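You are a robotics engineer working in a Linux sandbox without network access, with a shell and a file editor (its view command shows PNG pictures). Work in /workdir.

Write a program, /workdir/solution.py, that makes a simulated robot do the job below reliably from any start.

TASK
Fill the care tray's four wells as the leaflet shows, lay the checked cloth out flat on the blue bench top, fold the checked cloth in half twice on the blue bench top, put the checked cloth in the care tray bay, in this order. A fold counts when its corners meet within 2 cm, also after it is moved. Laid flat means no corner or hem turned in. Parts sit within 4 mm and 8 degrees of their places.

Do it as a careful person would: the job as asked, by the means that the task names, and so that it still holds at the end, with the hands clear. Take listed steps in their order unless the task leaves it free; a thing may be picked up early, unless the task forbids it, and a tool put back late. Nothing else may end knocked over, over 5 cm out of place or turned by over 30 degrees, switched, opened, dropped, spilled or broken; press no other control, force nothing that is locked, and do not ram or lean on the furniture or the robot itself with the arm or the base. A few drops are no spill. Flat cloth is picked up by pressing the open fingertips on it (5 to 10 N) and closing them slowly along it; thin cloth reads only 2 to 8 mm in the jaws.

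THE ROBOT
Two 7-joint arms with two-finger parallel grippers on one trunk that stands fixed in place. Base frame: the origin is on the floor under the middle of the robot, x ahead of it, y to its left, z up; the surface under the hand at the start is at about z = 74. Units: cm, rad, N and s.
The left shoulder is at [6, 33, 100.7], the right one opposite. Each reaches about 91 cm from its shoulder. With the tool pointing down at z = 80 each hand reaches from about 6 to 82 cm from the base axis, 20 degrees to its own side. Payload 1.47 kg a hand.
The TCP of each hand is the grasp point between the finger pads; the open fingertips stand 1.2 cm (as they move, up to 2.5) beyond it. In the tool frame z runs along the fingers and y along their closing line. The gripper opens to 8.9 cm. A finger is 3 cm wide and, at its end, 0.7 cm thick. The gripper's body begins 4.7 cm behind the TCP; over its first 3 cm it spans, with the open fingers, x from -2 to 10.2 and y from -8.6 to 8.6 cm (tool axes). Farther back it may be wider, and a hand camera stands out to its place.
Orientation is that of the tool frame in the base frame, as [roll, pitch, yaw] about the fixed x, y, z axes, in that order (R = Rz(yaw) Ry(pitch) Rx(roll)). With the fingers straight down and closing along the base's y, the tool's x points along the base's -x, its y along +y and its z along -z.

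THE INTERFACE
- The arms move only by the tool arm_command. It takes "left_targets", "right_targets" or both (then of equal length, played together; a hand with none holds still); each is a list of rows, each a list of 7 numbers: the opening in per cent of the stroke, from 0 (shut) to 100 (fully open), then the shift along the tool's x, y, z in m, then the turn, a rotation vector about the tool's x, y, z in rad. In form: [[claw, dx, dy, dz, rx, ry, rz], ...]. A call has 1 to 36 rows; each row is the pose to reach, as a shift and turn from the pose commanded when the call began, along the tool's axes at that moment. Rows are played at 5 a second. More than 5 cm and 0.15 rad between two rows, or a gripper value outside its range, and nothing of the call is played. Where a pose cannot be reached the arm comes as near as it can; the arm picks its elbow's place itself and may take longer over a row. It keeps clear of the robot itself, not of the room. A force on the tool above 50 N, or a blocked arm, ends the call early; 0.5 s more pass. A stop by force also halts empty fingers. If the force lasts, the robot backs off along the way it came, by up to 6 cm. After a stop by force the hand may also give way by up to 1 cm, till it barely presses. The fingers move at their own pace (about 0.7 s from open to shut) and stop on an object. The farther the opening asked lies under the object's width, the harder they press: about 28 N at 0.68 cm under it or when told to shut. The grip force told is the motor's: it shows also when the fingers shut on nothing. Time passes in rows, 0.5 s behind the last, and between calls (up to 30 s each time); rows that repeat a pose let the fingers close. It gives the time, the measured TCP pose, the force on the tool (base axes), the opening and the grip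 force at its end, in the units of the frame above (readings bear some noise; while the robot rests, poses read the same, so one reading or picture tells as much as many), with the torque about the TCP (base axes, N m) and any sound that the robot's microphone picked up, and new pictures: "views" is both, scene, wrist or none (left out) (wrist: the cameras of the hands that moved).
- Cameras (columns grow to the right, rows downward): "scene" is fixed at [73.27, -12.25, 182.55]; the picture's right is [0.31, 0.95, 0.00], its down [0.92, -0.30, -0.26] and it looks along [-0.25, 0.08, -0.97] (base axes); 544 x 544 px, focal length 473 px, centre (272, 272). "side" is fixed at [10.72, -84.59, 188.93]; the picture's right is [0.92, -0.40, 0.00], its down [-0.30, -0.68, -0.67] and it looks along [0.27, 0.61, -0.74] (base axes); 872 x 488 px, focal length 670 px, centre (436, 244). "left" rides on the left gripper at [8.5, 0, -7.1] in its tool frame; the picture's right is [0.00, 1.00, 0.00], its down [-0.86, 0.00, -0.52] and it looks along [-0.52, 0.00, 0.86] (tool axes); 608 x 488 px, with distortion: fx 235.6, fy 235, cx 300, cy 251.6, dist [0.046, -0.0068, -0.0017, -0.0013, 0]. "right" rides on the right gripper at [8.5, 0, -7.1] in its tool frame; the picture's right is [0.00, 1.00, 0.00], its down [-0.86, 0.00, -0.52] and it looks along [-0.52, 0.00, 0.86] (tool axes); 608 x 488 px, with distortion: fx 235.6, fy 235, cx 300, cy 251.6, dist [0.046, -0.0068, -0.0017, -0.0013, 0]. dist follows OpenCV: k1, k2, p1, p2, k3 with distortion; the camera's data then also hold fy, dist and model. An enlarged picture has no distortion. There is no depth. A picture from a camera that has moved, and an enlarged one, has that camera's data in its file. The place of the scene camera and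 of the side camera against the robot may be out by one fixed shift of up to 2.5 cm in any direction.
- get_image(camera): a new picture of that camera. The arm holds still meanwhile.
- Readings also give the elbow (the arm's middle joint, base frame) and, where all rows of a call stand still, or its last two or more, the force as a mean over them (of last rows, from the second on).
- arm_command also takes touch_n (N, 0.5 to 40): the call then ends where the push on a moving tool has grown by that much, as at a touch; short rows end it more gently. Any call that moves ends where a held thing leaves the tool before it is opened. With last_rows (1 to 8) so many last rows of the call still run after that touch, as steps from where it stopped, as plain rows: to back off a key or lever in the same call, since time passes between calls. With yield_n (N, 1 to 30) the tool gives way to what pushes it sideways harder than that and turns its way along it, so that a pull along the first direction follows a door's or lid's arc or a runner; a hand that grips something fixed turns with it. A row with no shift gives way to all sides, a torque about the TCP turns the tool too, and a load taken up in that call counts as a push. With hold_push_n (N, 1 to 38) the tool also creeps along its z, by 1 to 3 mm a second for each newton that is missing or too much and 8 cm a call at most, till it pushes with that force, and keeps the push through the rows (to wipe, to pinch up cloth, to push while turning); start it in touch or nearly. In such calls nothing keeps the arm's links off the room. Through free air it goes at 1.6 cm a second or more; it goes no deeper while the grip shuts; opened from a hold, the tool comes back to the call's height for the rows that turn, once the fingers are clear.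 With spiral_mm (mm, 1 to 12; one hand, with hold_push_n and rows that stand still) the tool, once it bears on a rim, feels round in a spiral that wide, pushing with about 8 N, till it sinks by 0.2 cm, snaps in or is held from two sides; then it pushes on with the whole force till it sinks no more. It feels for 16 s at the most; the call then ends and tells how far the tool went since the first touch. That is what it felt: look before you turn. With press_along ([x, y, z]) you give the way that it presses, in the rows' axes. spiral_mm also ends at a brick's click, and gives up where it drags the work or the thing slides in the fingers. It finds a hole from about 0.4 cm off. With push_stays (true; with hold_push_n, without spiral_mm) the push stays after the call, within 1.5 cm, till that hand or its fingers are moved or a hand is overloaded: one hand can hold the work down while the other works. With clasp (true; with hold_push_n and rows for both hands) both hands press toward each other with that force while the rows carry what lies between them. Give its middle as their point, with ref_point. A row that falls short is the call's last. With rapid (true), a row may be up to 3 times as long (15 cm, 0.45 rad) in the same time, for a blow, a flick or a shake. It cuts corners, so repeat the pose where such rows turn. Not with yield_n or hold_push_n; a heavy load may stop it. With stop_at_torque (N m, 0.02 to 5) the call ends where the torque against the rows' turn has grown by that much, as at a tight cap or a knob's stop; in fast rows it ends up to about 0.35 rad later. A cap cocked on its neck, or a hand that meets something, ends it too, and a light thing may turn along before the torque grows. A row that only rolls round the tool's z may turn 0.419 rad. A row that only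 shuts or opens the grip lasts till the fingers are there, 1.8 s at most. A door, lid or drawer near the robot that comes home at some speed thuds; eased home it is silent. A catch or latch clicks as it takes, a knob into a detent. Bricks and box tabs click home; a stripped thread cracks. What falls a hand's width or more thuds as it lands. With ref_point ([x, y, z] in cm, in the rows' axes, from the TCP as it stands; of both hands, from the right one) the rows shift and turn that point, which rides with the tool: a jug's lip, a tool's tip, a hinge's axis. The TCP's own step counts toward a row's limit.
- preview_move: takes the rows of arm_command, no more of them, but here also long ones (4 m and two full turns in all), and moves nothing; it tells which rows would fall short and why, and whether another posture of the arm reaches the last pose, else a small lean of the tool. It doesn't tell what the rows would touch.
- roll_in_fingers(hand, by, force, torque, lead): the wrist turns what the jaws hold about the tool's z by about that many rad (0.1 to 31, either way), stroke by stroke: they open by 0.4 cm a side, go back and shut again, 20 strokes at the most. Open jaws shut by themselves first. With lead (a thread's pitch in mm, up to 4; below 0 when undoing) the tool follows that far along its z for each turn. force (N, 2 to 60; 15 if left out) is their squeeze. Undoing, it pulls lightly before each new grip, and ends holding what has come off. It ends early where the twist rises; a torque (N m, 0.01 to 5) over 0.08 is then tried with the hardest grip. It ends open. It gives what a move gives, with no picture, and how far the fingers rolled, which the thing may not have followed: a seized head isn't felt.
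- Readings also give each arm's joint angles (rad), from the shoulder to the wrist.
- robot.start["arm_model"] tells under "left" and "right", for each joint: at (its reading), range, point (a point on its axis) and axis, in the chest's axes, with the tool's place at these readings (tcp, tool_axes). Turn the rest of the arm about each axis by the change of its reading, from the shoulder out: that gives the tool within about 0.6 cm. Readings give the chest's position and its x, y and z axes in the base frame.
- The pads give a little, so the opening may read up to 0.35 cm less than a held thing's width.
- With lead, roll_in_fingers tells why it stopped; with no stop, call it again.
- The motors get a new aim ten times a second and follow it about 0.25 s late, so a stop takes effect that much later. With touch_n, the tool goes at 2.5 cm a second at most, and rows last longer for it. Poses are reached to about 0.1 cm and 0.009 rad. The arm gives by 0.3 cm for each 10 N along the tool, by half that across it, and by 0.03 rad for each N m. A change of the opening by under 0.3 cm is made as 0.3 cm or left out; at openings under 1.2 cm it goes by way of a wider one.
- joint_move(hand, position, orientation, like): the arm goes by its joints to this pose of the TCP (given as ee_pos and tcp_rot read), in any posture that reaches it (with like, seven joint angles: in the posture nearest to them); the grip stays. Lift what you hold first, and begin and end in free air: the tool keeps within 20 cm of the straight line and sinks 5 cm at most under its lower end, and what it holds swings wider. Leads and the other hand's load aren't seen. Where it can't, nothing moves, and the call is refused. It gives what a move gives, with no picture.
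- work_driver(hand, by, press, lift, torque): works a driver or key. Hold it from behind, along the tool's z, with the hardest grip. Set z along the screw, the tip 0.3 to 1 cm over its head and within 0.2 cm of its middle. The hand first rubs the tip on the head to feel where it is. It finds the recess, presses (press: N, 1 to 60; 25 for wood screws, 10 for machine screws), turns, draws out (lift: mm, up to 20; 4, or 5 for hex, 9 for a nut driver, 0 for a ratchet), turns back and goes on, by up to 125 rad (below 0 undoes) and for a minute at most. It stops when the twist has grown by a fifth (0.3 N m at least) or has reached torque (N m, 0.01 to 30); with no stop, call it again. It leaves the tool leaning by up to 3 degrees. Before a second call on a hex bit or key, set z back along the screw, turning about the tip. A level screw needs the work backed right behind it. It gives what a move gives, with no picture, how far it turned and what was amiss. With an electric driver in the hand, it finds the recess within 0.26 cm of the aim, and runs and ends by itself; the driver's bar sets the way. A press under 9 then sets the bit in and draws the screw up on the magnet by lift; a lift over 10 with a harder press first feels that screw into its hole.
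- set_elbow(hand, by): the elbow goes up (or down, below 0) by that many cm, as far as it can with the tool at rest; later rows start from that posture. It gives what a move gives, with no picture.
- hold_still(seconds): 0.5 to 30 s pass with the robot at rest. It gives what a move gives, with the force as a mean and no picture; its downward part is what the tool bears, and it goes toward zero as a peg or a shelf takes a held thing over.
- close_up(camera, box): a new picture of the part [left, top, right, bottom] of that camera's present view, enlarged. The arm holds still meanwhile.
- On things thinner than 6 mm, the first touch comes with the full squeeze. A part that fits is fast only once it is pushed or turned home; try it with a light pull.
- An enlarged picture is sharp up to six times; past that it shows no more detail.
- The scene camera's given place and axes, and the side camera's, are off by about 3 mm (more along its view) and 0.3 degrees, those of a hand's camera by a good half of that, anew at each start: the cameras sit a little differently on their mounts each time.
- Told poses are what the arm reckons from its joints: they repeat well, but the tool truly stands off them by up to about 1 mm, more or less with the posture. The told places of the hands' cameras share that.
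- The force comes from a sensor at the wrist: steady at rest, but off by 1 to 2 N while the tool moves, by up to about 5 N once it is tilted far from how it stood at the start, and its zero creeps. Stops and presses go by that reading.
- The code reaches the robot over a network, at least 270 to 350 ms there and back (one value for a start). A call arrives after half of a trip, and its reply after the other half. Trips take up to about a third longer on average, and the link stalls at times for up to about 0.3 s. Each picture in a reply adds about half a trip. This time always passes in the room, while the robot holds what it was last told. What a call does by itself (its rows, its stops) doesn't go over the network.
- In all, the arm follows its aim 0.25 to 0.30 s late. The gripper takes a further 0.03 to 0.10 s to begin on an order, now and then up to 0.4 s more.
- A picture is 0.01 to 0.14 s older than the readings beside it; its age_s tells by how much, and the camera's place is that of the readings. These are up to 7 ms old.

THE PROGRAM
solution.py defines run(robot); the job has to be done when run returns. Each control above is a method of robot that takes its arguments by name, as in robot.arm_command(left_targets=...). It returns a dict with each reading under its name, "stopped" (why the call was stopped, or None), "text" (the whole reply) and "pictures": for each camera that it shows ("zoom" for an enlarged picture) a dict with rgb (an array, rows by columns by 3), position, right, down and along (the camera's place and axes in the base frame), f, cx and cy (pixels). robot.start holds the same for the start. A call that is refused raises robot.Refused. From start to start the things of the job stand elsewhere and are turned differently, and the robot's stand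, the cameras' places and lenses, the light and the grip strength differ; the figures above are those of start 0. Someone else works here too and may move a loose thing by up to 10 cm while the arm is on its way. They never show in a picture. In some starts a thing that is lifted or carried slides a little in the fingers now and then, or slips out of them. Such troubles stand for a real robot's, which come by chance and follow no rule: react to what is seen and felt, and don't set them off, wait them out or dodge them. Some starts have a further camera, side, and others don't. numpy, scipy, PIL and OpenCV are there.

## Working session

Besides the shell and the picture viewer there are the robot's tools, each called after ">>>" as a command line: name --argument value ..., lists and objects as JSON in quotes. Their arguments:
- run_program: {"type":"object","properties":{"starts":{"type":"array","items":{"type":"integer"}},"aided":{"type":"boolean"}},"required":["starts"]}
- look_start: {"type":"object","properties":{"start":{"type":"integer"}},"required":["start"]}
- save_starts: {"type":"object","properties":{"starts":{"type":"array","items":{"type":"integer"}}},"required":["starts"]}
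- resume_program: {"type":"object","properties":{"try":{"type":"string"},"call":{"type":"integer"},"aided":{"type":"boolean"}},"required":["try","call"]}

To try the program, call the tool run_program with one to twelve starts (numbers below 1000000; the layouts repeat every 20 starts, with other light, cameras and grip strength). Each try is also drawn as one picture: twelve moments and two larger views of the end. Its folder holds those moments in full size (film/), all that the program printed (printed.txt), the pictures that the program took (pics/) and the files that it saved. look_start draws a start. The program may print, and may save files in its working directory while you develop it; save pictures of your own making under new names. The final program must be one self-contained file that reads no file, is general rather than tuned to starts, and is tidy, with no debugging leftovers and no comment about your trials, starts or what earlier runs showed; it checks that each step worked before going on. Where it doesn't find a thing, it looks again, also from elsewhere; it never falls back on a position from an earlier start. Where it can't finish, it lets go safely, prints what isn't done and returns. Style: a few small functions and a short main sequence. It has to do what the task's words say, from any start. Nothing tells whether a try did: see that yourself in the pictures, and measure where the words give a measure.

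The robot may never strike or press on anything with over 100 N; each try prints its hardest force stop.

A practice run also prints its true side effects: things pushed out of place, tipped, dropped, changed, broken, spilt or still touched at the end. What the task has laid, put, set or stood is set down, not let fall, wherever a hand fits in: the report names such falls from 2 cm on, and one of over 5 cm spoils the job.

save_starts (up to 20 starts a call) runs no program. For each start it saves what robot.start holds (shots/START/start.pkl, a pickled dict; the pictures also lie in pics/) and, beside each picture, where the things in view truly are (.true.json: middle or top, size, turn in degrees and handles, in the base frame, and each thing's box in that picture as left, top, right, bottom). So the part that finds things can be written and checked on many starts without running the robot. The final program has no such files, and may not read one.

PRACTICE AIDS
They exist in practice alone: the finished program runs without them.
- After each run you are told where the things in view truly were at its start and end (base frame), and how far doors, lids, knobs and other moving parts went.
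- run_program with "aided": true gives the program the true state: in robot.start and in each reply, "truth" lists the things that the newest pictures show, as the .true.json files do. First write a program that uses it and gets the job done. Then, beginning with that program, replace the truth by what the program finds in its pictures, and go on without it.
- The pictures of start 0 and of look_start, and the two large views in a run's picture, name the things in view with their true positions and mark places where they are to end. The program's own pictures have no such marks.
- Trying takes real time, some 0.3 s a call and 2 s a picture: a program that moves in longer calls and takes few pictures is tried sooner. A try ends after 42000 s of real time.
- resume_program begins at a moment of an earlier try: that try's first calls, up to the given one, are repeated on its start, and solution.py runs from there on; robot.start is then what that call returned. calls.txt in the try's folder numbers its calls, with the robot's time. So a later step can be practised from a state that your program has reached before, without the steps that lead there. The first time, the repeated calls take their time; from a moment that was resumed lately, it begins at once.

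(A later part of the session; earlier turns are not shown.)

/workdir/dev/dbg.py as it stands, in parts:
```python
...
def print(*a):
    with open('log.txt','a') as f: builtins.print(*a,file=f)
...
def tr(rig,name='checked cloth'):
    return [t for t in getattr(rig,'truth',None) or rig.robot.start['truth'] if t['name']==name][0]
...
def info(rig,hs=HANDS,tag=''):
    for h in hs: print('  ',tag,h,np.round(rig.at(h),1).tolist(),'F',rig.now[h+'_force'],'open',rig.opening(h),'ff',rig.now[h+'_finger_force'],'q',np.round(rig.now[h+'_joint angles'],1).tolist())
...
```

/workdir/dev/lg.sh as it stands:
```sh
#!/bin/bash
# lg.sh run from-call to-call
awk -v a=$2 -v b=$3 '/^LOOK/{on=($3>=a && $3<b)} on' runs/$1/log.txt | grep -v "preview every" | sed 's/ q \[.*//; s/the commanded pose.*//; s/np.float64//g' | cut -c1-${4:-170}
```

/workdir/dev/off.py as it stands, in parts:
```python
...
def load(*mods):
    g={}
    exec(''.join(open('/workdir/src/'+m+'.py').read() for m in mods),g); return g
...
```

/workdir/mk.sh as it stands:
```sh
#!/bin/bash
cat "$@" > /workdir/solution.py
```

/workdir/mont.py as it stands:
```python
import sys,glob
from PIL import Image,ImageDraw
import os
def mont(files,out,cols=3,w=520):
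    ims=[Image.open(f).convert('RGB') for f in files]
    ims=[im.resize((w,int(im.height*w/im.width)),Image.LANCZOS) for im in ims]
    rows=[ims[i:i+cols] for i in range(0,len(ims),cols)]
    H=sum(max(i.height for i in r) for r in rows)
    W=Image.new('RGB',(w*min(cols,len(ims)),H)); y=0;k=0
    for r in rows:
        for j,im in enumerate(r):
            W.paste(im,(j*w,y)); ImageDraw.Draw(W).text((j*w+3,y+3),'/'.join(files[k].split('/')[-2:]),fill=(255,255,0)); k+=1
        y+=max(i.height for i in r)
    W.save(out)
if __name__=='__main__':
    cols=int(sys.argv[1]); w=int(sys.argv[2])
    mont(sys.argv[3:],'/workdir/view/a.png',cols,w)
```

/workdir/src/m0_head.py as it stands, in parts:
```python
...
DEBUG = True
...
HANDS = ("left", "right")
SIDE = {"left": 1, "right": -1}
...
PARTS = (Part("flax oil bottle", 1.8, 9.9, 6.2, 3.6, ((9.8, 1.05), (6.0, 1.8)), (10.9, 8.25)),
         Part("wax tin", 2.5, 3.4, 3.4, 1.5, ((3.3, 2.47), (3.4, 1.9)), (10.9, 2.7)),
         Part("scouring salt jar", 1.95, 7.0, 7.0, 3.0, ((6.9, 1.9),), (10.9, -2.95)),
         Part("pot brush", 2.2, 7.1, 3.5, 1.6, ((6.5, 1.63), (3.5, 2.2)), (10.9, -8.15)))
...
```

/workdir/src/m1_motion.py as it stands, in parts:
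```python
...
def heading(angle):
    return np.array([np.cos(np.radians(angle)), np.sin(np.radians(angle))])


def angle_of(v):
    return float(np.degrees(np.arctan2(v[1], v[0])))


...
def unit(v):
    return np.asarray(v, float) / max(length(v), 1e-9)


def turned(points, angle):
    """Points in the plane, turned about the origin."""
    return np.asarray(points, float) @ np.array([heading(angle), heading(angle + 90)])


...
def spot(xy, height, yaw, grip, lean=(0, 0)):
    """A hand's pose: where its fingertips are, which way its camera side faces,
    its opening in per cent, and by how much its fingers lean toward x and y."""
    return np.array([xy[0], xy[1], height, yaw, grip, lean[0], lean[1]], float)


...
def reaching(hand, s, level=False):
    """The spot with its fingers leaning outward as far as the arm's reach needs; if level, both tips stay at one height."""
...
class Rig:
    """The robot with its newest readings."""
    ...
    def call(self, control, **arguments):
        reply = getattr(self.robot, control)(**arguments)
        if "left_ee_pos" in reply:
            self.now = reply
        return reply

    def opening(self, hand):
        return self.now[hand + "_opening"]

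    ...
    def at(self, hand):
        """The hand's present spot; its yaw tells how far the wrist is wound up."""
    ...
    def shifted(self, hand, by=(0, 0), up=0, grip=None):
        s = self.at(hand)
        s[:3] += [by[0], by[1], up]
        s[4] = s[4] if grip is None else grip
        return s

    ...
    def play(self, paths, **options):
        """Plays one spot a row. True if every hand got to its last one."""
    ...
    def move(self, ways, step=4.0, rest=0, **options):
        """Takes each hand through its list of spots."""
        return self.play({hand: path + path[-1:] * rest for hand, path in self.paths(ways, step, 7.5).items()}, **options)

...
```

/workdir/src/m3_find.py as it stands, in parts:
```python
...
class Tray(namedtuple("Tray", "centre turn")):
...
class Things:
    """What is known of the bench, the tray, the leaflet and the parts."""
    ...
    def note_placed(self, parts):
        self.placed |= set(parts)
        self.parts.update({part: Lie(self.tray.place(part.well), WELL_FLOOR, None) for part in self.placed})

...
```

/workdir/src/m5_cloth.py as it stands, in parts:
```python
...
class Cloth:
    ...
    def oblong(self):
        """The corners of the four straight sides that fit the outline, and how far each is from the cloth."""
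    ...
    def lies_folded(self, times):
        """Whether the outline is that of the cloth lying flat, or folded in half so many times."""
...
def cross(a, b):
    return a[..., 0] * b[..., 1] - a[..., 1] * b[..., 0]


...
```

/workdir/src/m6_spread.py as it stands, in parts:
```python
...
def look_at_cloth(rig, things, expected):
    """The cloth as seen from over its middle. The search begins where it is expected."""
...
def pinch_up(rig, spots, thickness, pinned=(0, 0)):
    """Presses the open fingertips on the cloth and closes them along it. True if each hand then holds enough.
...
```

View /workdir/view/a.png

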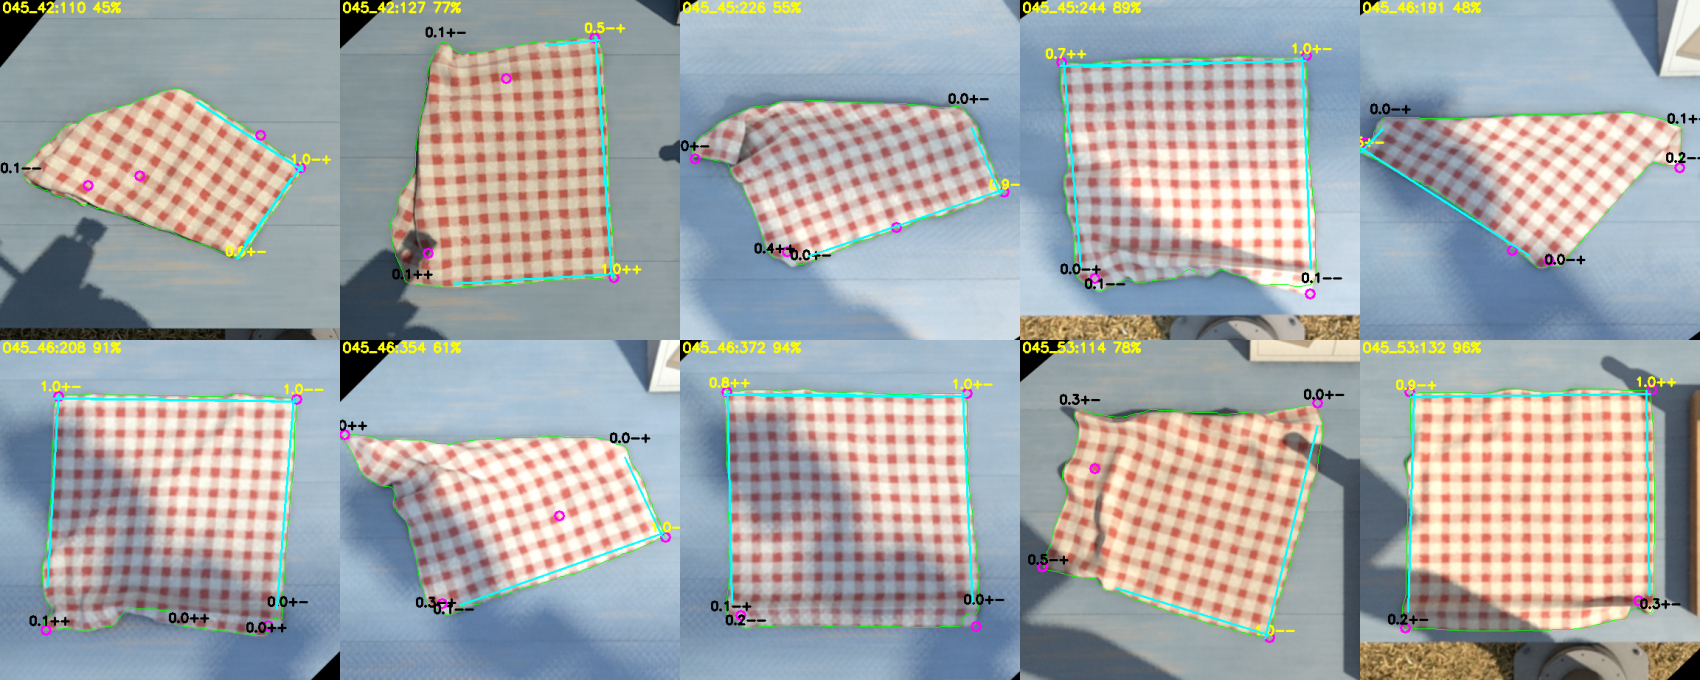

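```bash
cd /workdir; cat > dev/xh.py <<'E'
ROUNDS=10
def K(rig): return np.array(tr(rig)["own_corners"])
np.set_printoptions(linewidth=200,suppress=True); _s=say
def say(*a): _s(*[np.round(x,1).tolist() if hasattr(x,"tolist") else x for x in a])
def peek(rig,h,box=(170,170,430,370)): rig.call('close_up',camera=h,box=list(box))
E
cat > dev/x4.py <<'E'
def run(robot):
    rig=Rig(robot); h='right'
    k=K(rig); c=k[0,:2]+k[2,:2]-k[1,:2]; inw=unit(k[1,:2]-c); yaw=angle_of(-inw)
    def rel(tag):
        q=K(rig)[3]; t=rig.at(h); say(tag,np.r_[(q[:2]-c)@inw,cross(q[:2]-c,inw),q[2]-74],'hand',np.r_[(t[:2]-c)@inw,t[2]],rig.opening(h))
    S=lambda s,z,g: spot(c+s*inw,z,yaw,g)
    rig.move({h:[S(4.6,14,45)]}); rel('start')
    pinch_up(rig,{h:S(4.6,0.5,45)},0.08); rel('pinched'); peek(rig,h)
    rig.move({h:[S(4.6,4,0)]},step=1,rest=2); rel('up'); peek(rig,h)
    rig.move({h:[S(1.6,4,0)]},step=1,rest=2); rel('out')
    rig.move({h:[S(1.6,1.5,0)]},step=1,rest=2); rel('down')
    rig.move({h:[S(4,0.9,0)]},step=0.6,rest=1); rel('in1')
    rig.move({h:[S(6,0.4,0)]},step=0.6,rest=1); rel('in2'); peek(rig,h)
    s=rig.at(h); rig.play({h:[spot(s[:2],s[2],yaw,g) for g in (0,0,0,20,30,40,50,50)]},hold_push_n=5); rel('opened')
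    rig.move({h:[S(6,8,50)]},rest=2); rel('clear'); peek(rig,h,(130,100,470,370))
    c2=K(rig)[3,:2]
    pinch_up(rig,{h:spot(c2+7*inw,0.5,yaw,45)},0.08); rig.move({h:[rig.shifted(h,up=12)]},step=1,rest=4); rel('up again'); peek(rig,h)
E
./mk.sh src/m[0-7]*.py dev/dbg.py dev/xh.py dev/x4.py
```

```text
(no output)
```

>>> resume_program --try "045_start42" --call 172 --aided true

```text
start 42: the program ran to its end; ended at 464 s after 22 calls; force stops 0; side effects: oiling cloth is still touched; picture: runs/046_start42/film.png
truly, at the start (base frame, cm): flax oil bottle middle [59.7, -39.8, 78.9], turned 18.0 degrees; wax tin middle [56.9, 8.3, 75.7], turned 19.0 degrees; scouring salt jar middle [65.5, -24.8, 77.5], turned 177.0 degrees; pot brush middle [59.8, -3.3, 77.5], turned -91.0 degrees; checked cloth middle [58.6, 44.3, 75.7], its own corners [[53.2, 51.0, 74.1], [46.3, 44.6, 75.2], [68.2, 44.4, 74.1], [64.5, 54.7, 74.1]], 28% lying open; blue bench top top [63.0, 10.0, 74.0], turned -90.0 degrees; care tray bay top [43.6, -23.0, 74.6], turned -90.0 degrees; care tray middle [46.6, -23.0, 75.4], turned -90.0 degrees
truly, at the end (base frame, cm): flax oil bottle middle [57.5, -14.8, 80.3], turned 15.0 degrees; wax tin middle [57.5, -20.4, 77.1], turned -71.0 degrees; scouring salt jar middle [57.5, -25.8, 78.9], turned -138.0 degrees; pot brush middle [57.5, -31.3, 78.9], turned -150.0 degrees; checked cloth middle [47.5, 7.5, 77.1], its own corners [[58.3, -9.7, 74.1], [63.9, 23.5, 74.1], [30.3, 19.4, 74.1], [37.1, -2.8, 81.6]], 75% lying open; blue bench top top [63.0, 10.0, 74.0], turned -90.0 degrees; care tray bay top [43.6, -23.0, 74.6], turned -90.0 degrees; care tray middle [46.6, -23.0, 75.4], turned -90.0 degrees
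start [2.7, -0.2, 0.1] hand [4.6, 14.0] 4.08; pinched [1.2, 0.3, 0.1] hand [4.6, 0.2] 0.16; up [1.3, 0.2, 2.5] hand [4.6, 3.9] 0.16; out [-1.6, 0.1, 2.6] hand [1.7, 4.0] 0.16; down [-1.8, 0.2, 0.1] hand [1.5, 1.5] 0.16; in1 [0.3, -0.0, 0.1] hand [4.0, 1.0] 0.16; in2 [2.2, 0.3, 0.6] hand [6.0, 0.4] 0.16; opened [2.3, 0.3, 0.2] hand [6.1, 0.2] 4.48; clear [1.3, -0.4, 0.1] hand [5.9, 7.8] 4.48; up again [1.7, -0.1, 7.6] hand [8.3, 12.1] 0.2;
```

```bash
cd /workdir; ls runs/046_start42/pics/*.png; python3 mont.py 5 380 runs/046_start42/pics/*zoom.png
```

```text
runs/046_start42/pics/211_zoom.png
runs/046_start42/pics/218_zoom.png
runs/046_start42/pics/220_zoom.png
runs/046_start42/pics/225_zoom.png
runs/046_start42/pics/228_zoom.png
runs/046_start42/pics/235_zoom.png
```

View /workdir/view/a.png

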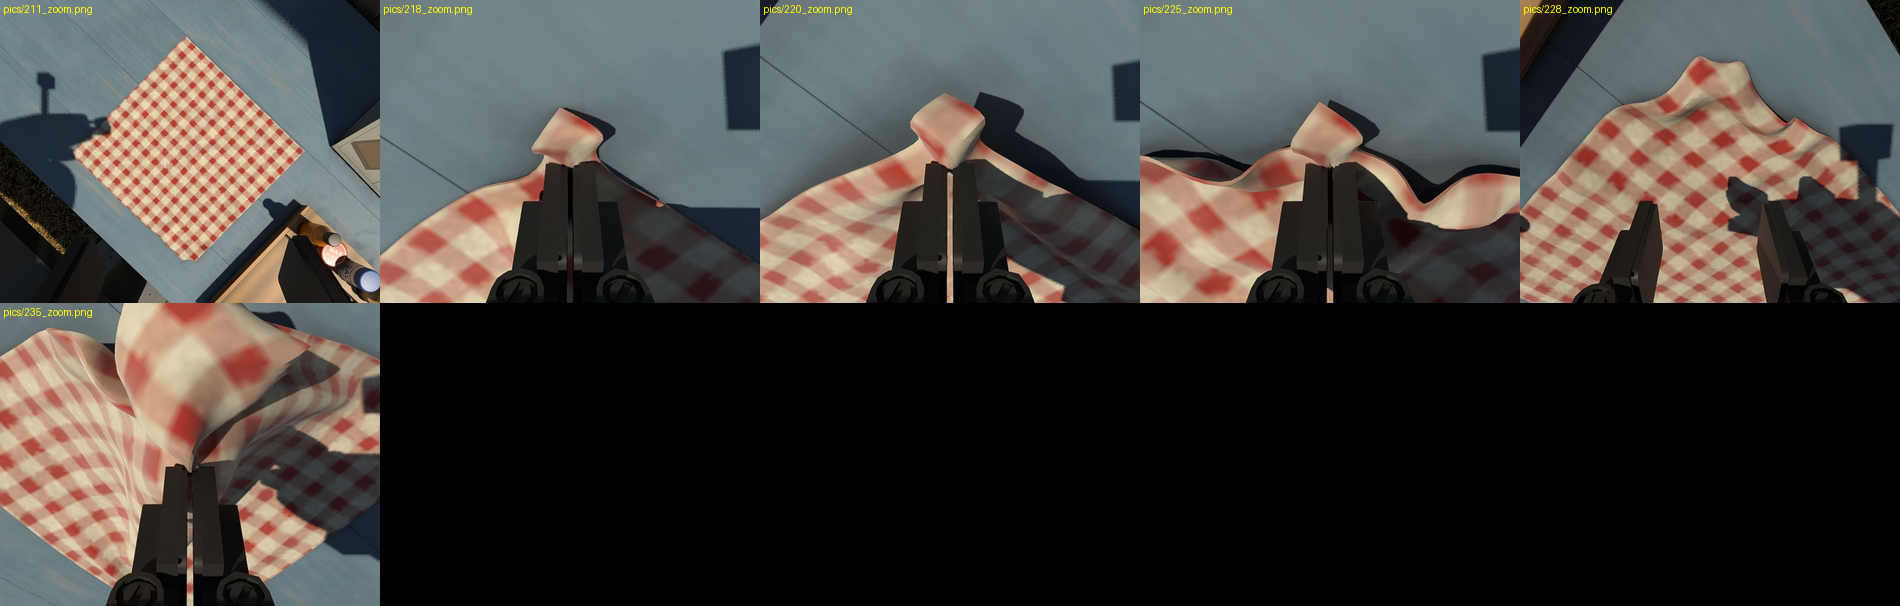

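```bash
cd /workdir; dev/lg.sh 045_start53 141 303 170 | grep -E "hang|^HEM|^FOLD|LOOK" | cut -c1-150; echo; dev/lg.sh 045_start50 392 480 170 | grep -E "hang|^HEM|^FOLD|LOOK" | cut -c1-150
```

```text
LOOK call 141 t 330.2 area 100.8 true 1.0 [[73.2, -6.3, 74.1], [72.9, 27.3, 74.1], [39.3, 27.1, 74.3], [41.7, -4.5, 74.1]] sides [33.4 33.5 33.3 33.7]
   hang t 364.7 corners [[35.7, -5.1, 104.5], [35.9, 28.2, 104.5], [34.4, 28.6, 77.3], [36.0, -3.8, 78.6]] open 0.09 top 107.7
HEM 0
LOOK call 158 t 387.4 area 99.4 true 0.99 [[75.5, -5.4, 74.1], [76.8, 28.1, 74.1], [43.6, 28.9, 74.3], [43.7, -4.3, 74.1]] sides [33.5 32.3 33.6 33.5]
   hang t 416.8 corners [[49.9, -2.7, 75.8], [79.3, 13.8, 76.3], [79.2, 15.4, 76.3], [50.9, -1.9, 76.4]] open 0.1 top 92.9
FOLD1 120
LOOK call 176 t 435.1 area 52.3 true 0.52 [[46.2, 3.4, 74.8], [75.2, 20.3, 74.3], [75.6, 20.7, 74.1], [46.6, 4.2, 74.4]] sides [34.  16.9 34.1 17.1] g
FOLD2 FAILED 180
LOOK call 196 t 489.6 area 48.2 true 0.49 [[45.5, 4.7, 74.9], [73.3, 19.8, 74.3], [74.3, 20.7, 74.1], [45.6, 5.2, 74.6]] sides [30.7 16.9 32.3 16.9] g
   hang t 520.3 corners [[76.7, -6.0, 94.5], [78.6, 25.3, 94.3], [77.3, 23.4, 92.4], [77.2, -4.2, 94.0]] open 0.12 top 107.8
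HEM 180
LOOK call 216 t 542.7 area 47.4 true 0.47 [[51.0, -6.5, 74.5], [50.8, 26.4, 74.1], [51.7, 23.7, 74.1], [51.1, -5.5, 74.4]] sides [34.1 16.2 32.9 15.2]
   hang t 572.3 corners [[35.8, -1.4, 104.4], [36.2, 31.9, 104.5], [35.4, 31.5, 77.7], [35.5, -0.7, 77.7]] open 0.09 top 107.7
HEM 0
LOOK call 233 t 596.9 area 97.3 true 0.96 [[75.2, -1.7, 74.1], [76.5, 31.7, 74.1], [44.0, 31.6, 74.2], [43.8, -1.1, 74.1]] sides [33.1 31.9 33.8 32.8]
LOOK call 242 t 621.2 area 101.0 true 1.0 [[71.4, -1.5, 74.1], [71.5, 31.6, 74.1], [38.2, 31.5, 74.2], [38.1, -1.9, 74.1]] sides [33.2 33.7 33.6 33.5]
   hang t 650.4 corners [[50.4, -2.6, 75.8], [79.4, 14.1, 76.4], [78.9, 14.7, 76.4], [50.2, -2.6, 76.1]] open 0.08 top 92.9
FOLD1 120
LOOK call 260 t 669.8 area 52.3 true 0.52 [[46.4, 3.8, 75.0], [75.3, 20.4, 74.3], [75.0, 20.9, 74.1], [46.1, 4.1, 74.8]] sides [34.5 16.9 33.6 17.3] g
   hang t 708.2 corners [[68.4, 10.9, 75.8], [70.4, 10.8, 76.0], [70.1, 11.6, 75.4], [68.4, 11.4, 75.3]] open 0.06 top 92.7
FOLD2 180
LOOK call 285 t 732.7 area 27.1 true 0.26 [[60.5, 10.0, 74.1], [62.0, 10.2, 74.5], [62.0, 10.8, 74.2], [62.3, 11.1, 74.1]] sides [17.2 16.9 17.4 17.6]

LOOK call 392 t 974.0 area 89.3 true 0.89 [[44.0, 17.6, 74.1], [76.4, 17.0, 74.1], [73.1, -15.7, 74.9], [47.7, -13.7, 75.1]] sides [30.8 31.3 31.6 33.
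   hang t 1001.5 corners [[77.2, 13.7, 104.3], [79.6, 13.7, 78.2], [80.7, -18.6, 78.2], [76.5, -14.0, 107.2]] open 0.12 top 107.8
HEM 180
LOOK call 409 t 1022.9 area 93.1 true 0.92 [[36.8, 13.7, 74.1], [68.0, 14.1, 74.1], [68.3, -19.1, 74.5], [36.0, -17.9, 75.2]] sides [30.7 32.3 32.7 32
LOOK call 418 t 1046.7 area 99.9 true 0.99 [[40.7, 13.1, 74.1], [74.0, 13.6, 74.1], [74.5, -20.2, 74.3], [41.3, -19.2, 75.3]] sides [33.5 32.9 33.2 33
   hang t 1073.6 corners [[79.6, 0.3, 76.4], [79.6, -0.6, 76.4], [51.0, -18.4, 75.9], [50.8, -14.8, 76.2]] open 0.11 top 93.0
FOLD1 120
LOOK call 436 t 1091.2 area 52.4 true 0.52 [[75.5, 6.6, 74.1], [75.4, 5.9, 74.2], [46.1, -10.7, 74.2], [47.4, -7.8, 74.1]] sides [33.8 17.3 33.8 17. ]
   hang t 1126.4 corners [[70.2, -3.1, 75.4], [71.0, -3.6, 76.2], [66.9, -3.2, 75.8], [69.6, -1.9, 77.3]] open 0.08 top 92.7
FOLD2 180
LOOK call 461 t 1148.9 area 26.4 true 0.27 [[62.5, -3.2, 74.6], [62.3, -3.3, 74.7], [60.8, -3.5, 74.1], [60.4, -1.4, 74.4]] sides [17.1 17.  17.1 17.1
```

```bash
cd /workdir; cat > dev/hist.py <<'E'
import re,sys,glob,ast,numpy as np
def events(f):
    for l in open(f):
        m=re.match(r'LOOK call (\d+) t (\S+) area (\S+) true (\S+) (\[\[.*?\]\])',l)
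        if m: yield 'LOOK',int(m[1]),float(m[3]),np.array(ast.literal_eval(m[5]))
        m=re.match(r'\s+(wipe|pinch) (left|right) (\[.*?\])',l)
        if m: yield m[1],np.array(ast.literal_eval(m[3]))
        m=re.match(r'(TIP|HEM|EDGE|WIPE|FOLD\d|STOW)(.*)',l)
        if m: yield 'OP',m[0]
if __name__=='__main__':
  for f in sorted(glob.glob('runs/0[34][59]_*/log.txt')):
    last=None; w=[]
    for e in events(f):
        if e[0]=='wipe': w.append(e[1][:2])
        if e[0]=='LOOK':
            for p in w:
                i=np.argmin(np.linalg.norm(e[3][:,:2]-p,axis=1))
                if last[i,2]>74.15 or e[3][i,2]>74.15: print(f[5:16],e[1],'wiped',last[i,2],'->',e[3][i,2])
            w=[]; last=e[3]
E
python3 dev/hist.py
```

```text
039_start0/ 159 wiped 74.5 -> 74.1
039_start0/ 203 wiped 74.2 -> 74.1
039_start14 299 wiped 74.5 -> 74.5
039_start18 181 wiped 74.8 -> 74.4
039_start18 225 wiped 74.4 -> 74.3
039_start8/ 204 wiped 74.5 -> 74.4
039_start9/ 231 wiped 74.4 -> 74.3
045_start45 298 wiped 74.2 -> 74.2
045_start46 261 wiped 74.2 -> 74.1
045_start46 261 wiped 74.2 -> 74.1
045_start46 381 wiped 74.8 -> 74.6
045_start47 137 wiped 74.4 -> 74.3
045_start50 217 wiped 74.2 -> 74.1
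045_start50 418 wiped 74.5 -> 74.3
045_start51 241 wiped 74.3 -> 74.3
045_start52 211 wiped 74.7 -> 74.6
045_start53 242 wiped 74.2 -> 74.2
045_start55 200 wiped 74.2 -> 74.1
045_start56 164 wiped 74.3 -> 74.2
```

```bash
cd /workdir
cat > dev/x5.py <<'E'
def stroke(rig, ways):
    """Brings the shut fingertips along their ways to the last spot but one, and draws them on under a light push."""
    if rig.move({hand: [way[0] + [0, 0, 12, 0, 0, 0, 0], way[0] + [0, 0, 2, 0, 0, 0, 0]] for hand, way in ways.items()}):
        rig.move({hand: way[:-1] for hand, way in ways.items()}, step=0.7)
        rig.play({hand: [reaching(hand, way[-2] + share * (way[-1] - way[-2])) for share in (0, 0, 0, 0.15, 0.3, 0.5, 0.7, 0.85, 1, 1)]
                  for hand, way in ways.items()}, hold_push_n=4)
        if DEBUG: info(rig, ways, 'wipe')
    rig.move({hand: [rig.shifted(hand, up=8)] for hand in ways}, step=3)

def run(robot):
    rig=Rig(robot); h='right'; T=Things(); T.tray=Tray(np.array([46.6,-23.]),0); T.near_edge=29; T.leaflet=(75.5,1); T.left_edge=70
    k=K(rig); c=k[0,:2]+k[2,:2]-k[1,:2]; inw=unit(k[1,:2]-c); yaw=angle_of(-inw)
    def rel(tag):
        q=K(rig)[3]; t=rig.at(h); say(tag,np.r_[(q[:2]-c)@inw,cross(q[:2]-c,inw),q[2]-74],'hand',np.r_[(t[:2]-c)@inw,t[2]],rig.opening(h))
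    S=lambda s,z,g: spot(c+s*inw,z,yaw,g)
    rig.move({h:[S(4.6,14,45)]})
    pinch_up(rig,{h:S(4.6,0.5,45)},0.08); rel('pinched')
    rig.move({h:[S(4.6,3,0),S(1.6,3,0),S(1.6,1.5,0),S(3.1,0.5,0)]},step=1,rest=1); rel('down')
    rig.move({h:[S(3.1,0.5,45),S(3.1,5,45)]},step=1,rest=1); rel('released'); peek(rig,h)
    stroke(rig,{h:[S(-1,2.4,0),S(1.6,0.4,0),S(2.6,0.4,0)]}); rel('stroked'); peek(rig,h)
    cl=look_at_cloth(rig,T,np.array([52.,12])); cs,g=cl.oblong(); say(g)
    near=sorted(cs,key=lambda p:p[0])[:2]; near=sorted(near,key=lambda p:-p[1]); al=unit(near[0]-near[1]); out=turned(al,90)
    W=lambda hh,p,a,b,z: spot(p-a*out-SIDE[hh]*b*al,z,angle_of(al)+90-90*SIDE[hh],0)
    stroke(rig,{hh:[W(hh,p,3.5,3.5,0.7),W(hh,p,1.2,1.5,0.5),W(hh,p,-1,1,0.5)] for hh,p in zip(HANDS,near)}); rel('wiped')
    cl=look_at_cloth(rig,T,np.array([52.,12])); say(cl.oblong()[1],cl.lies_folded(0))
E
./mk.sh src/m[0-7]*.py dev/dbg.py dev/xh.py dev/x5.py
```

```text
(no output)
```

>>> resume_program --try "045_start42" --call 172 --aided true

```text
start 42: the program crashed; ended at 456 s after 16 calls; force stops 0; side effects: none; picture: runs/047_start42/film.png
truly, at the start (base frame, cm): flax oil bottle middle [59.7, -39.8, 78.9], turned 18.0 degrees; wax tin middle [56.9, 8.3, 75.7], turned 19.0 degrees; scouring salt jar middle [65.5, -24.8, 77.5], turned 177.0 degrees; pot brush middle [59.8, -3.3, 77.5], turned -91.0 degrees; checked cloth middle [58.6, 44.3, 75.7], its own corners [[53.2, 51.0, 74.1], [46.3, 44.6, 75.2], [68.2, 44.4, 74.1], [64.5, 54.7, 74.1]], 28% lying open; blue bench top top [63.0, 10.0, 74.0], turned -90.0 degrees; care tray bay top [43.6, -23.0, 74.6], turned -90.0 degrees; care tray middle [46.6, -23.0, 75.4], turned -90.0 degrees
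truly, at the end (base frame, cm): flax oil bottle middle [57.5, -14.8, 80.3], turned 15.0 degrees; wax tin middle [57.5, -20.4, 77.1], turned -71.0 degrees; scouring salt jar middle [57.5, -25.8, 78.9], turned -138.0 degrees; pot brush middle [57.5, -31.3, 78.9], turned -150.0 degrees; checked cloth middle [50.4, 10.1, 74.1], its own corners [[66.8, -7.0, 74.1], [67.4, 26.9, 74.1], [33.7, 26.8, 74.1], [34.0, -5.8, 74.1]], 98% lying open; blue bench top top [63.0, 10.0, 74.0], turned -90.0 degrees; care tray bay top [43.6, -23.0, 74.6], turned -90.0 degrees
pinched [1.1, 0.3, 0.1] hand [4.6, 0.2] 0.16; down [-0.6, 0.2, 0.1] hand [3.1, 0.4] 0.16; released [-2.5, 0.2, 0.1] hand [3.0, 5.0] 3.96; stroked [-2.6, -0.2, 0.1] hand [2.6, 7.9] 0.0; Traceback (most recent call last):
  File "<frozen runpy>", line 203, in _run_module_as_main
  File "<frozen runpy>", line 88, in _run_code
  File "solution.py", line 1461, in run
    cl=look_at_cloth(rig,T,np.array([52.,12])); cs,g=cl.oblong(); say(g)
  File "solution.py", line 974, in look_at_cloth
    view = snapshot(rig, hand, centre, 32)
  File "solution.py", line 1431, in snapshot
    _last[0]=v=_snap(*a,**k); _last[0]=dict(v.__dict__,rgb=v.rgb.astype('u1')); return v
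               ~~~~~^^^^^^^^
  File "solution.py", line 286, in snapshot
    lens = rig.robot.start["pictures"][hand]
           ~~~~~~~~~~~~~~~~~~~~~~~~~~~^^^^^^
KeyError: 'right'
```

```bash
cd /workdir; python3 mont.py 4 450 $(ls runs/047_start42/pics/*zoom.png | tail -4)
```

```text
(no output)
```

View /workdir/view/a.png

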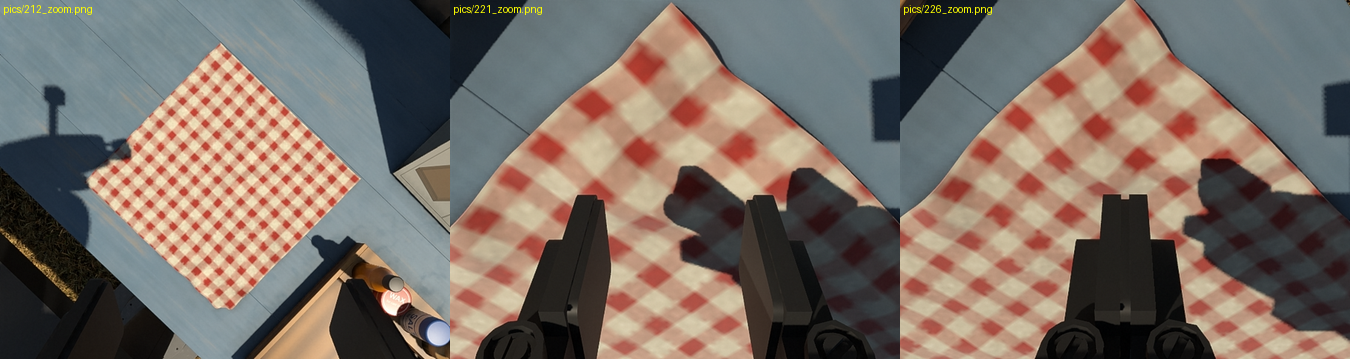

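```bash
cd /workdir
cat >> dev/xh.py <<'E'
def begin(robot):
    import pickle
    rig=Rig(robot); T=Things()
    robot.start['pictures']={h:dict(cx=300,cy=251.6,f=235.6,rgb=np.zeros((488,608,3))) for h in HANDS}
    if 'arm_model' not in robot.start: robot.start['arm_model']=ARM
    t=[t for t in robot.start['truth'] if t['name']=='blue bench top'][0]; b=np.array(t.get('top',t.get('centre'))[:2])
    T.tray=Tray(b+(-16.4,-33),0); T.near_edge=b[0]-34; T.left_edge=b[1]+62; T.leaflet=(b[0]+12.5,b[1]-9); T.note_placed(PARTS)
    return rig,T
E
python3 - <<'E'
import pickle
s=pickle.load(open('/workdir/shots/0/start.pkl','rb')); open('/workdir/dev/xh.py','a').write('ARM=%r\n'%s['arm_model'])
import json,glob
print([t for t in json.load(open(glob.glob('/workdir/shots/0/pics/*scene.true.json')[0])) if 'bench' in str(t.get('name'))] if 0 else open(glob.glob('/workdir/shots/0/pics/*scene.true.json')[0]).read().split('blue bench top')[1][:200])
E
cat > dev/x6.py <<'E'
def run(robot):
    rig,T=begin(robot)
    k=K(rig); a=(k[0,:2]+k[3,:2])/2; b=(k[1,:2]+k[2,:2])/2; m=(a+b)/2; inw=heading(120); yaw=angle_of(-inw)
    rel=lambda: np.c_[turned(K(rig)[:,:2]-m,-120),K(rig)[:,2]-74]
    S={'right':spot(m+1.9*inw,0.5,yaw,59),'left':spot(m+14.9*inw,0.5,yaw+180,59)}
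    rig.move({'right':[S['right']+[*(-7*inw),16,0,0,0,0],S['right']+[*(-4*inw),4,0,0,0,0]],'left':[S['left']+[*(7*inw),16,0,0,0,0],S['left']+[0,0,5,0,0,0,0]]})
    say(rel())
    pinch_up(rig,{'left':S['left']},0.3); say(rig.opening('left'))
    for z in (2,4,6,8):
        s=S['left'].copy(); s[2]=z; s[4]=0; rig.move({'left':[s]},step=1,rest=1); peek(rig,'right',(130,150,470,420)); say(z,rel())
E
./mk.sh src/m[0-7]*.py dev/dbg.py dev/xh.py dev/x6.py
```

```text
", "top": [53.0, 5.0, 74.0], "size": [124.0, 69.0], "yaw": -90.0}, {"name": "care tray bay", "top": [33.5, -28.0, 74.6], "size": [21.5, 21.5], "yaw": -90.0}, {"name": "care tray", "centre": [36.6, -28
```

>>> resume_program --try "045_start41" --call 156 --aided true

```text
start 41: the program ran to its end; ended at 411 s after 13 calls; force stops 0; side effects: oiling cloth is still touched; picture: runs/048_start41/film.png
truly, at the start (base frame, cm): flax oil bottle middle [58.6, -4.9, 78.9], turned -87.0 degrees; wax tin middle [47.1, -9.7, 75.7], turned -107.0 degrees; scouring salt jar middle [55.4, -44.1, 77.5], turned 109.0 degrees; pot brush middle [59.6, -28.4, 77.5], turned 105.0 degrees; checked cloth middle [46.2, 34.8, 75.7], its own corners [[42.7, 39.3, 74.1], [34.9, 35.6, 74.7], [52.8, 34.6, 74.7], [55.0, 43.1, 74.1]], 28% lying open; blue bench top top [53.0, 5.0, 74.0], turned -90.0 degrees; care tray bay top [33.5, -28.0, 74.6], turned -90.0 degrees; care tray middle [36.6, -28.0, 75.4], turned -90.0 degrees; leaflet middle [75.9, -28.8, 87.3], turned -90.0 degrees
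truly, at the end (base frame, cm): flax oil bottle middle [47.8, -20.0, 80.3], turned -87.0 degrees; wax tin middle [47.5, -25.7, 77.1], turned 124.0 degrees; scouring salt jar middle [47.4, -31.3, 78.9], turned 112.0 degrees; pot brush middle [47.1, -36.6, 78.9], turned 110.0 degrees; checked cloth middle [47.3, 15.4, 76.3], its own corners [[39.1, 2.9, 74.2], [62.3, 16.8, 74.2], [62.4, 17.3, 74.1], [39.1, 3.2, 74.1]], 38% lying open; blue bench top top [53.0, 5.0, 74.0], turned -90.0 degrees; care tray bay top [33.7, -27.8, 74.6], turned -92.0 degrees; care tray middle [36.7, -27.9, 75.4], turned -92.0 degrees; leaflet middle [75.9, -28.8, 87.3], turned -90.0 degrees
[[-0.3, 16.8, 0.2], [-0.0, -16.6, 0.2], [0.3, -16.8, 0.1], [0.0, 16.6, 0.1]]; 0.65; 2 [[1.3, 16.2, 0.2], [1.3, -16.3, 0.2], [1.7, -16.6, 0.1], [1.6, 16.0, 0.1]]; 4 [[1.6, 15.7, 0.2], [1.8, -15.9, 0.2], [2.2, -16.1, 0.1], [1.9, 15.5, 0.1]]; 6 [[2.2, 14.7, 0.2], [2.5, -15.0, 0.2], [2.9, -15.3, 0.1], [2.4, 14.5, 0.1]]; 8 [[2.8, 13.2, 0.2], [3.3, -13.8, 0.2], [3.7, -14.2, 0.1], [3.1, 13.1, 0.1]];
```

```bash
cd /workdir; python3 mont.py 4 450 $(ls runs/048_start41/pics/*zoom.png | tail -4)
```

```text
(no output)
```

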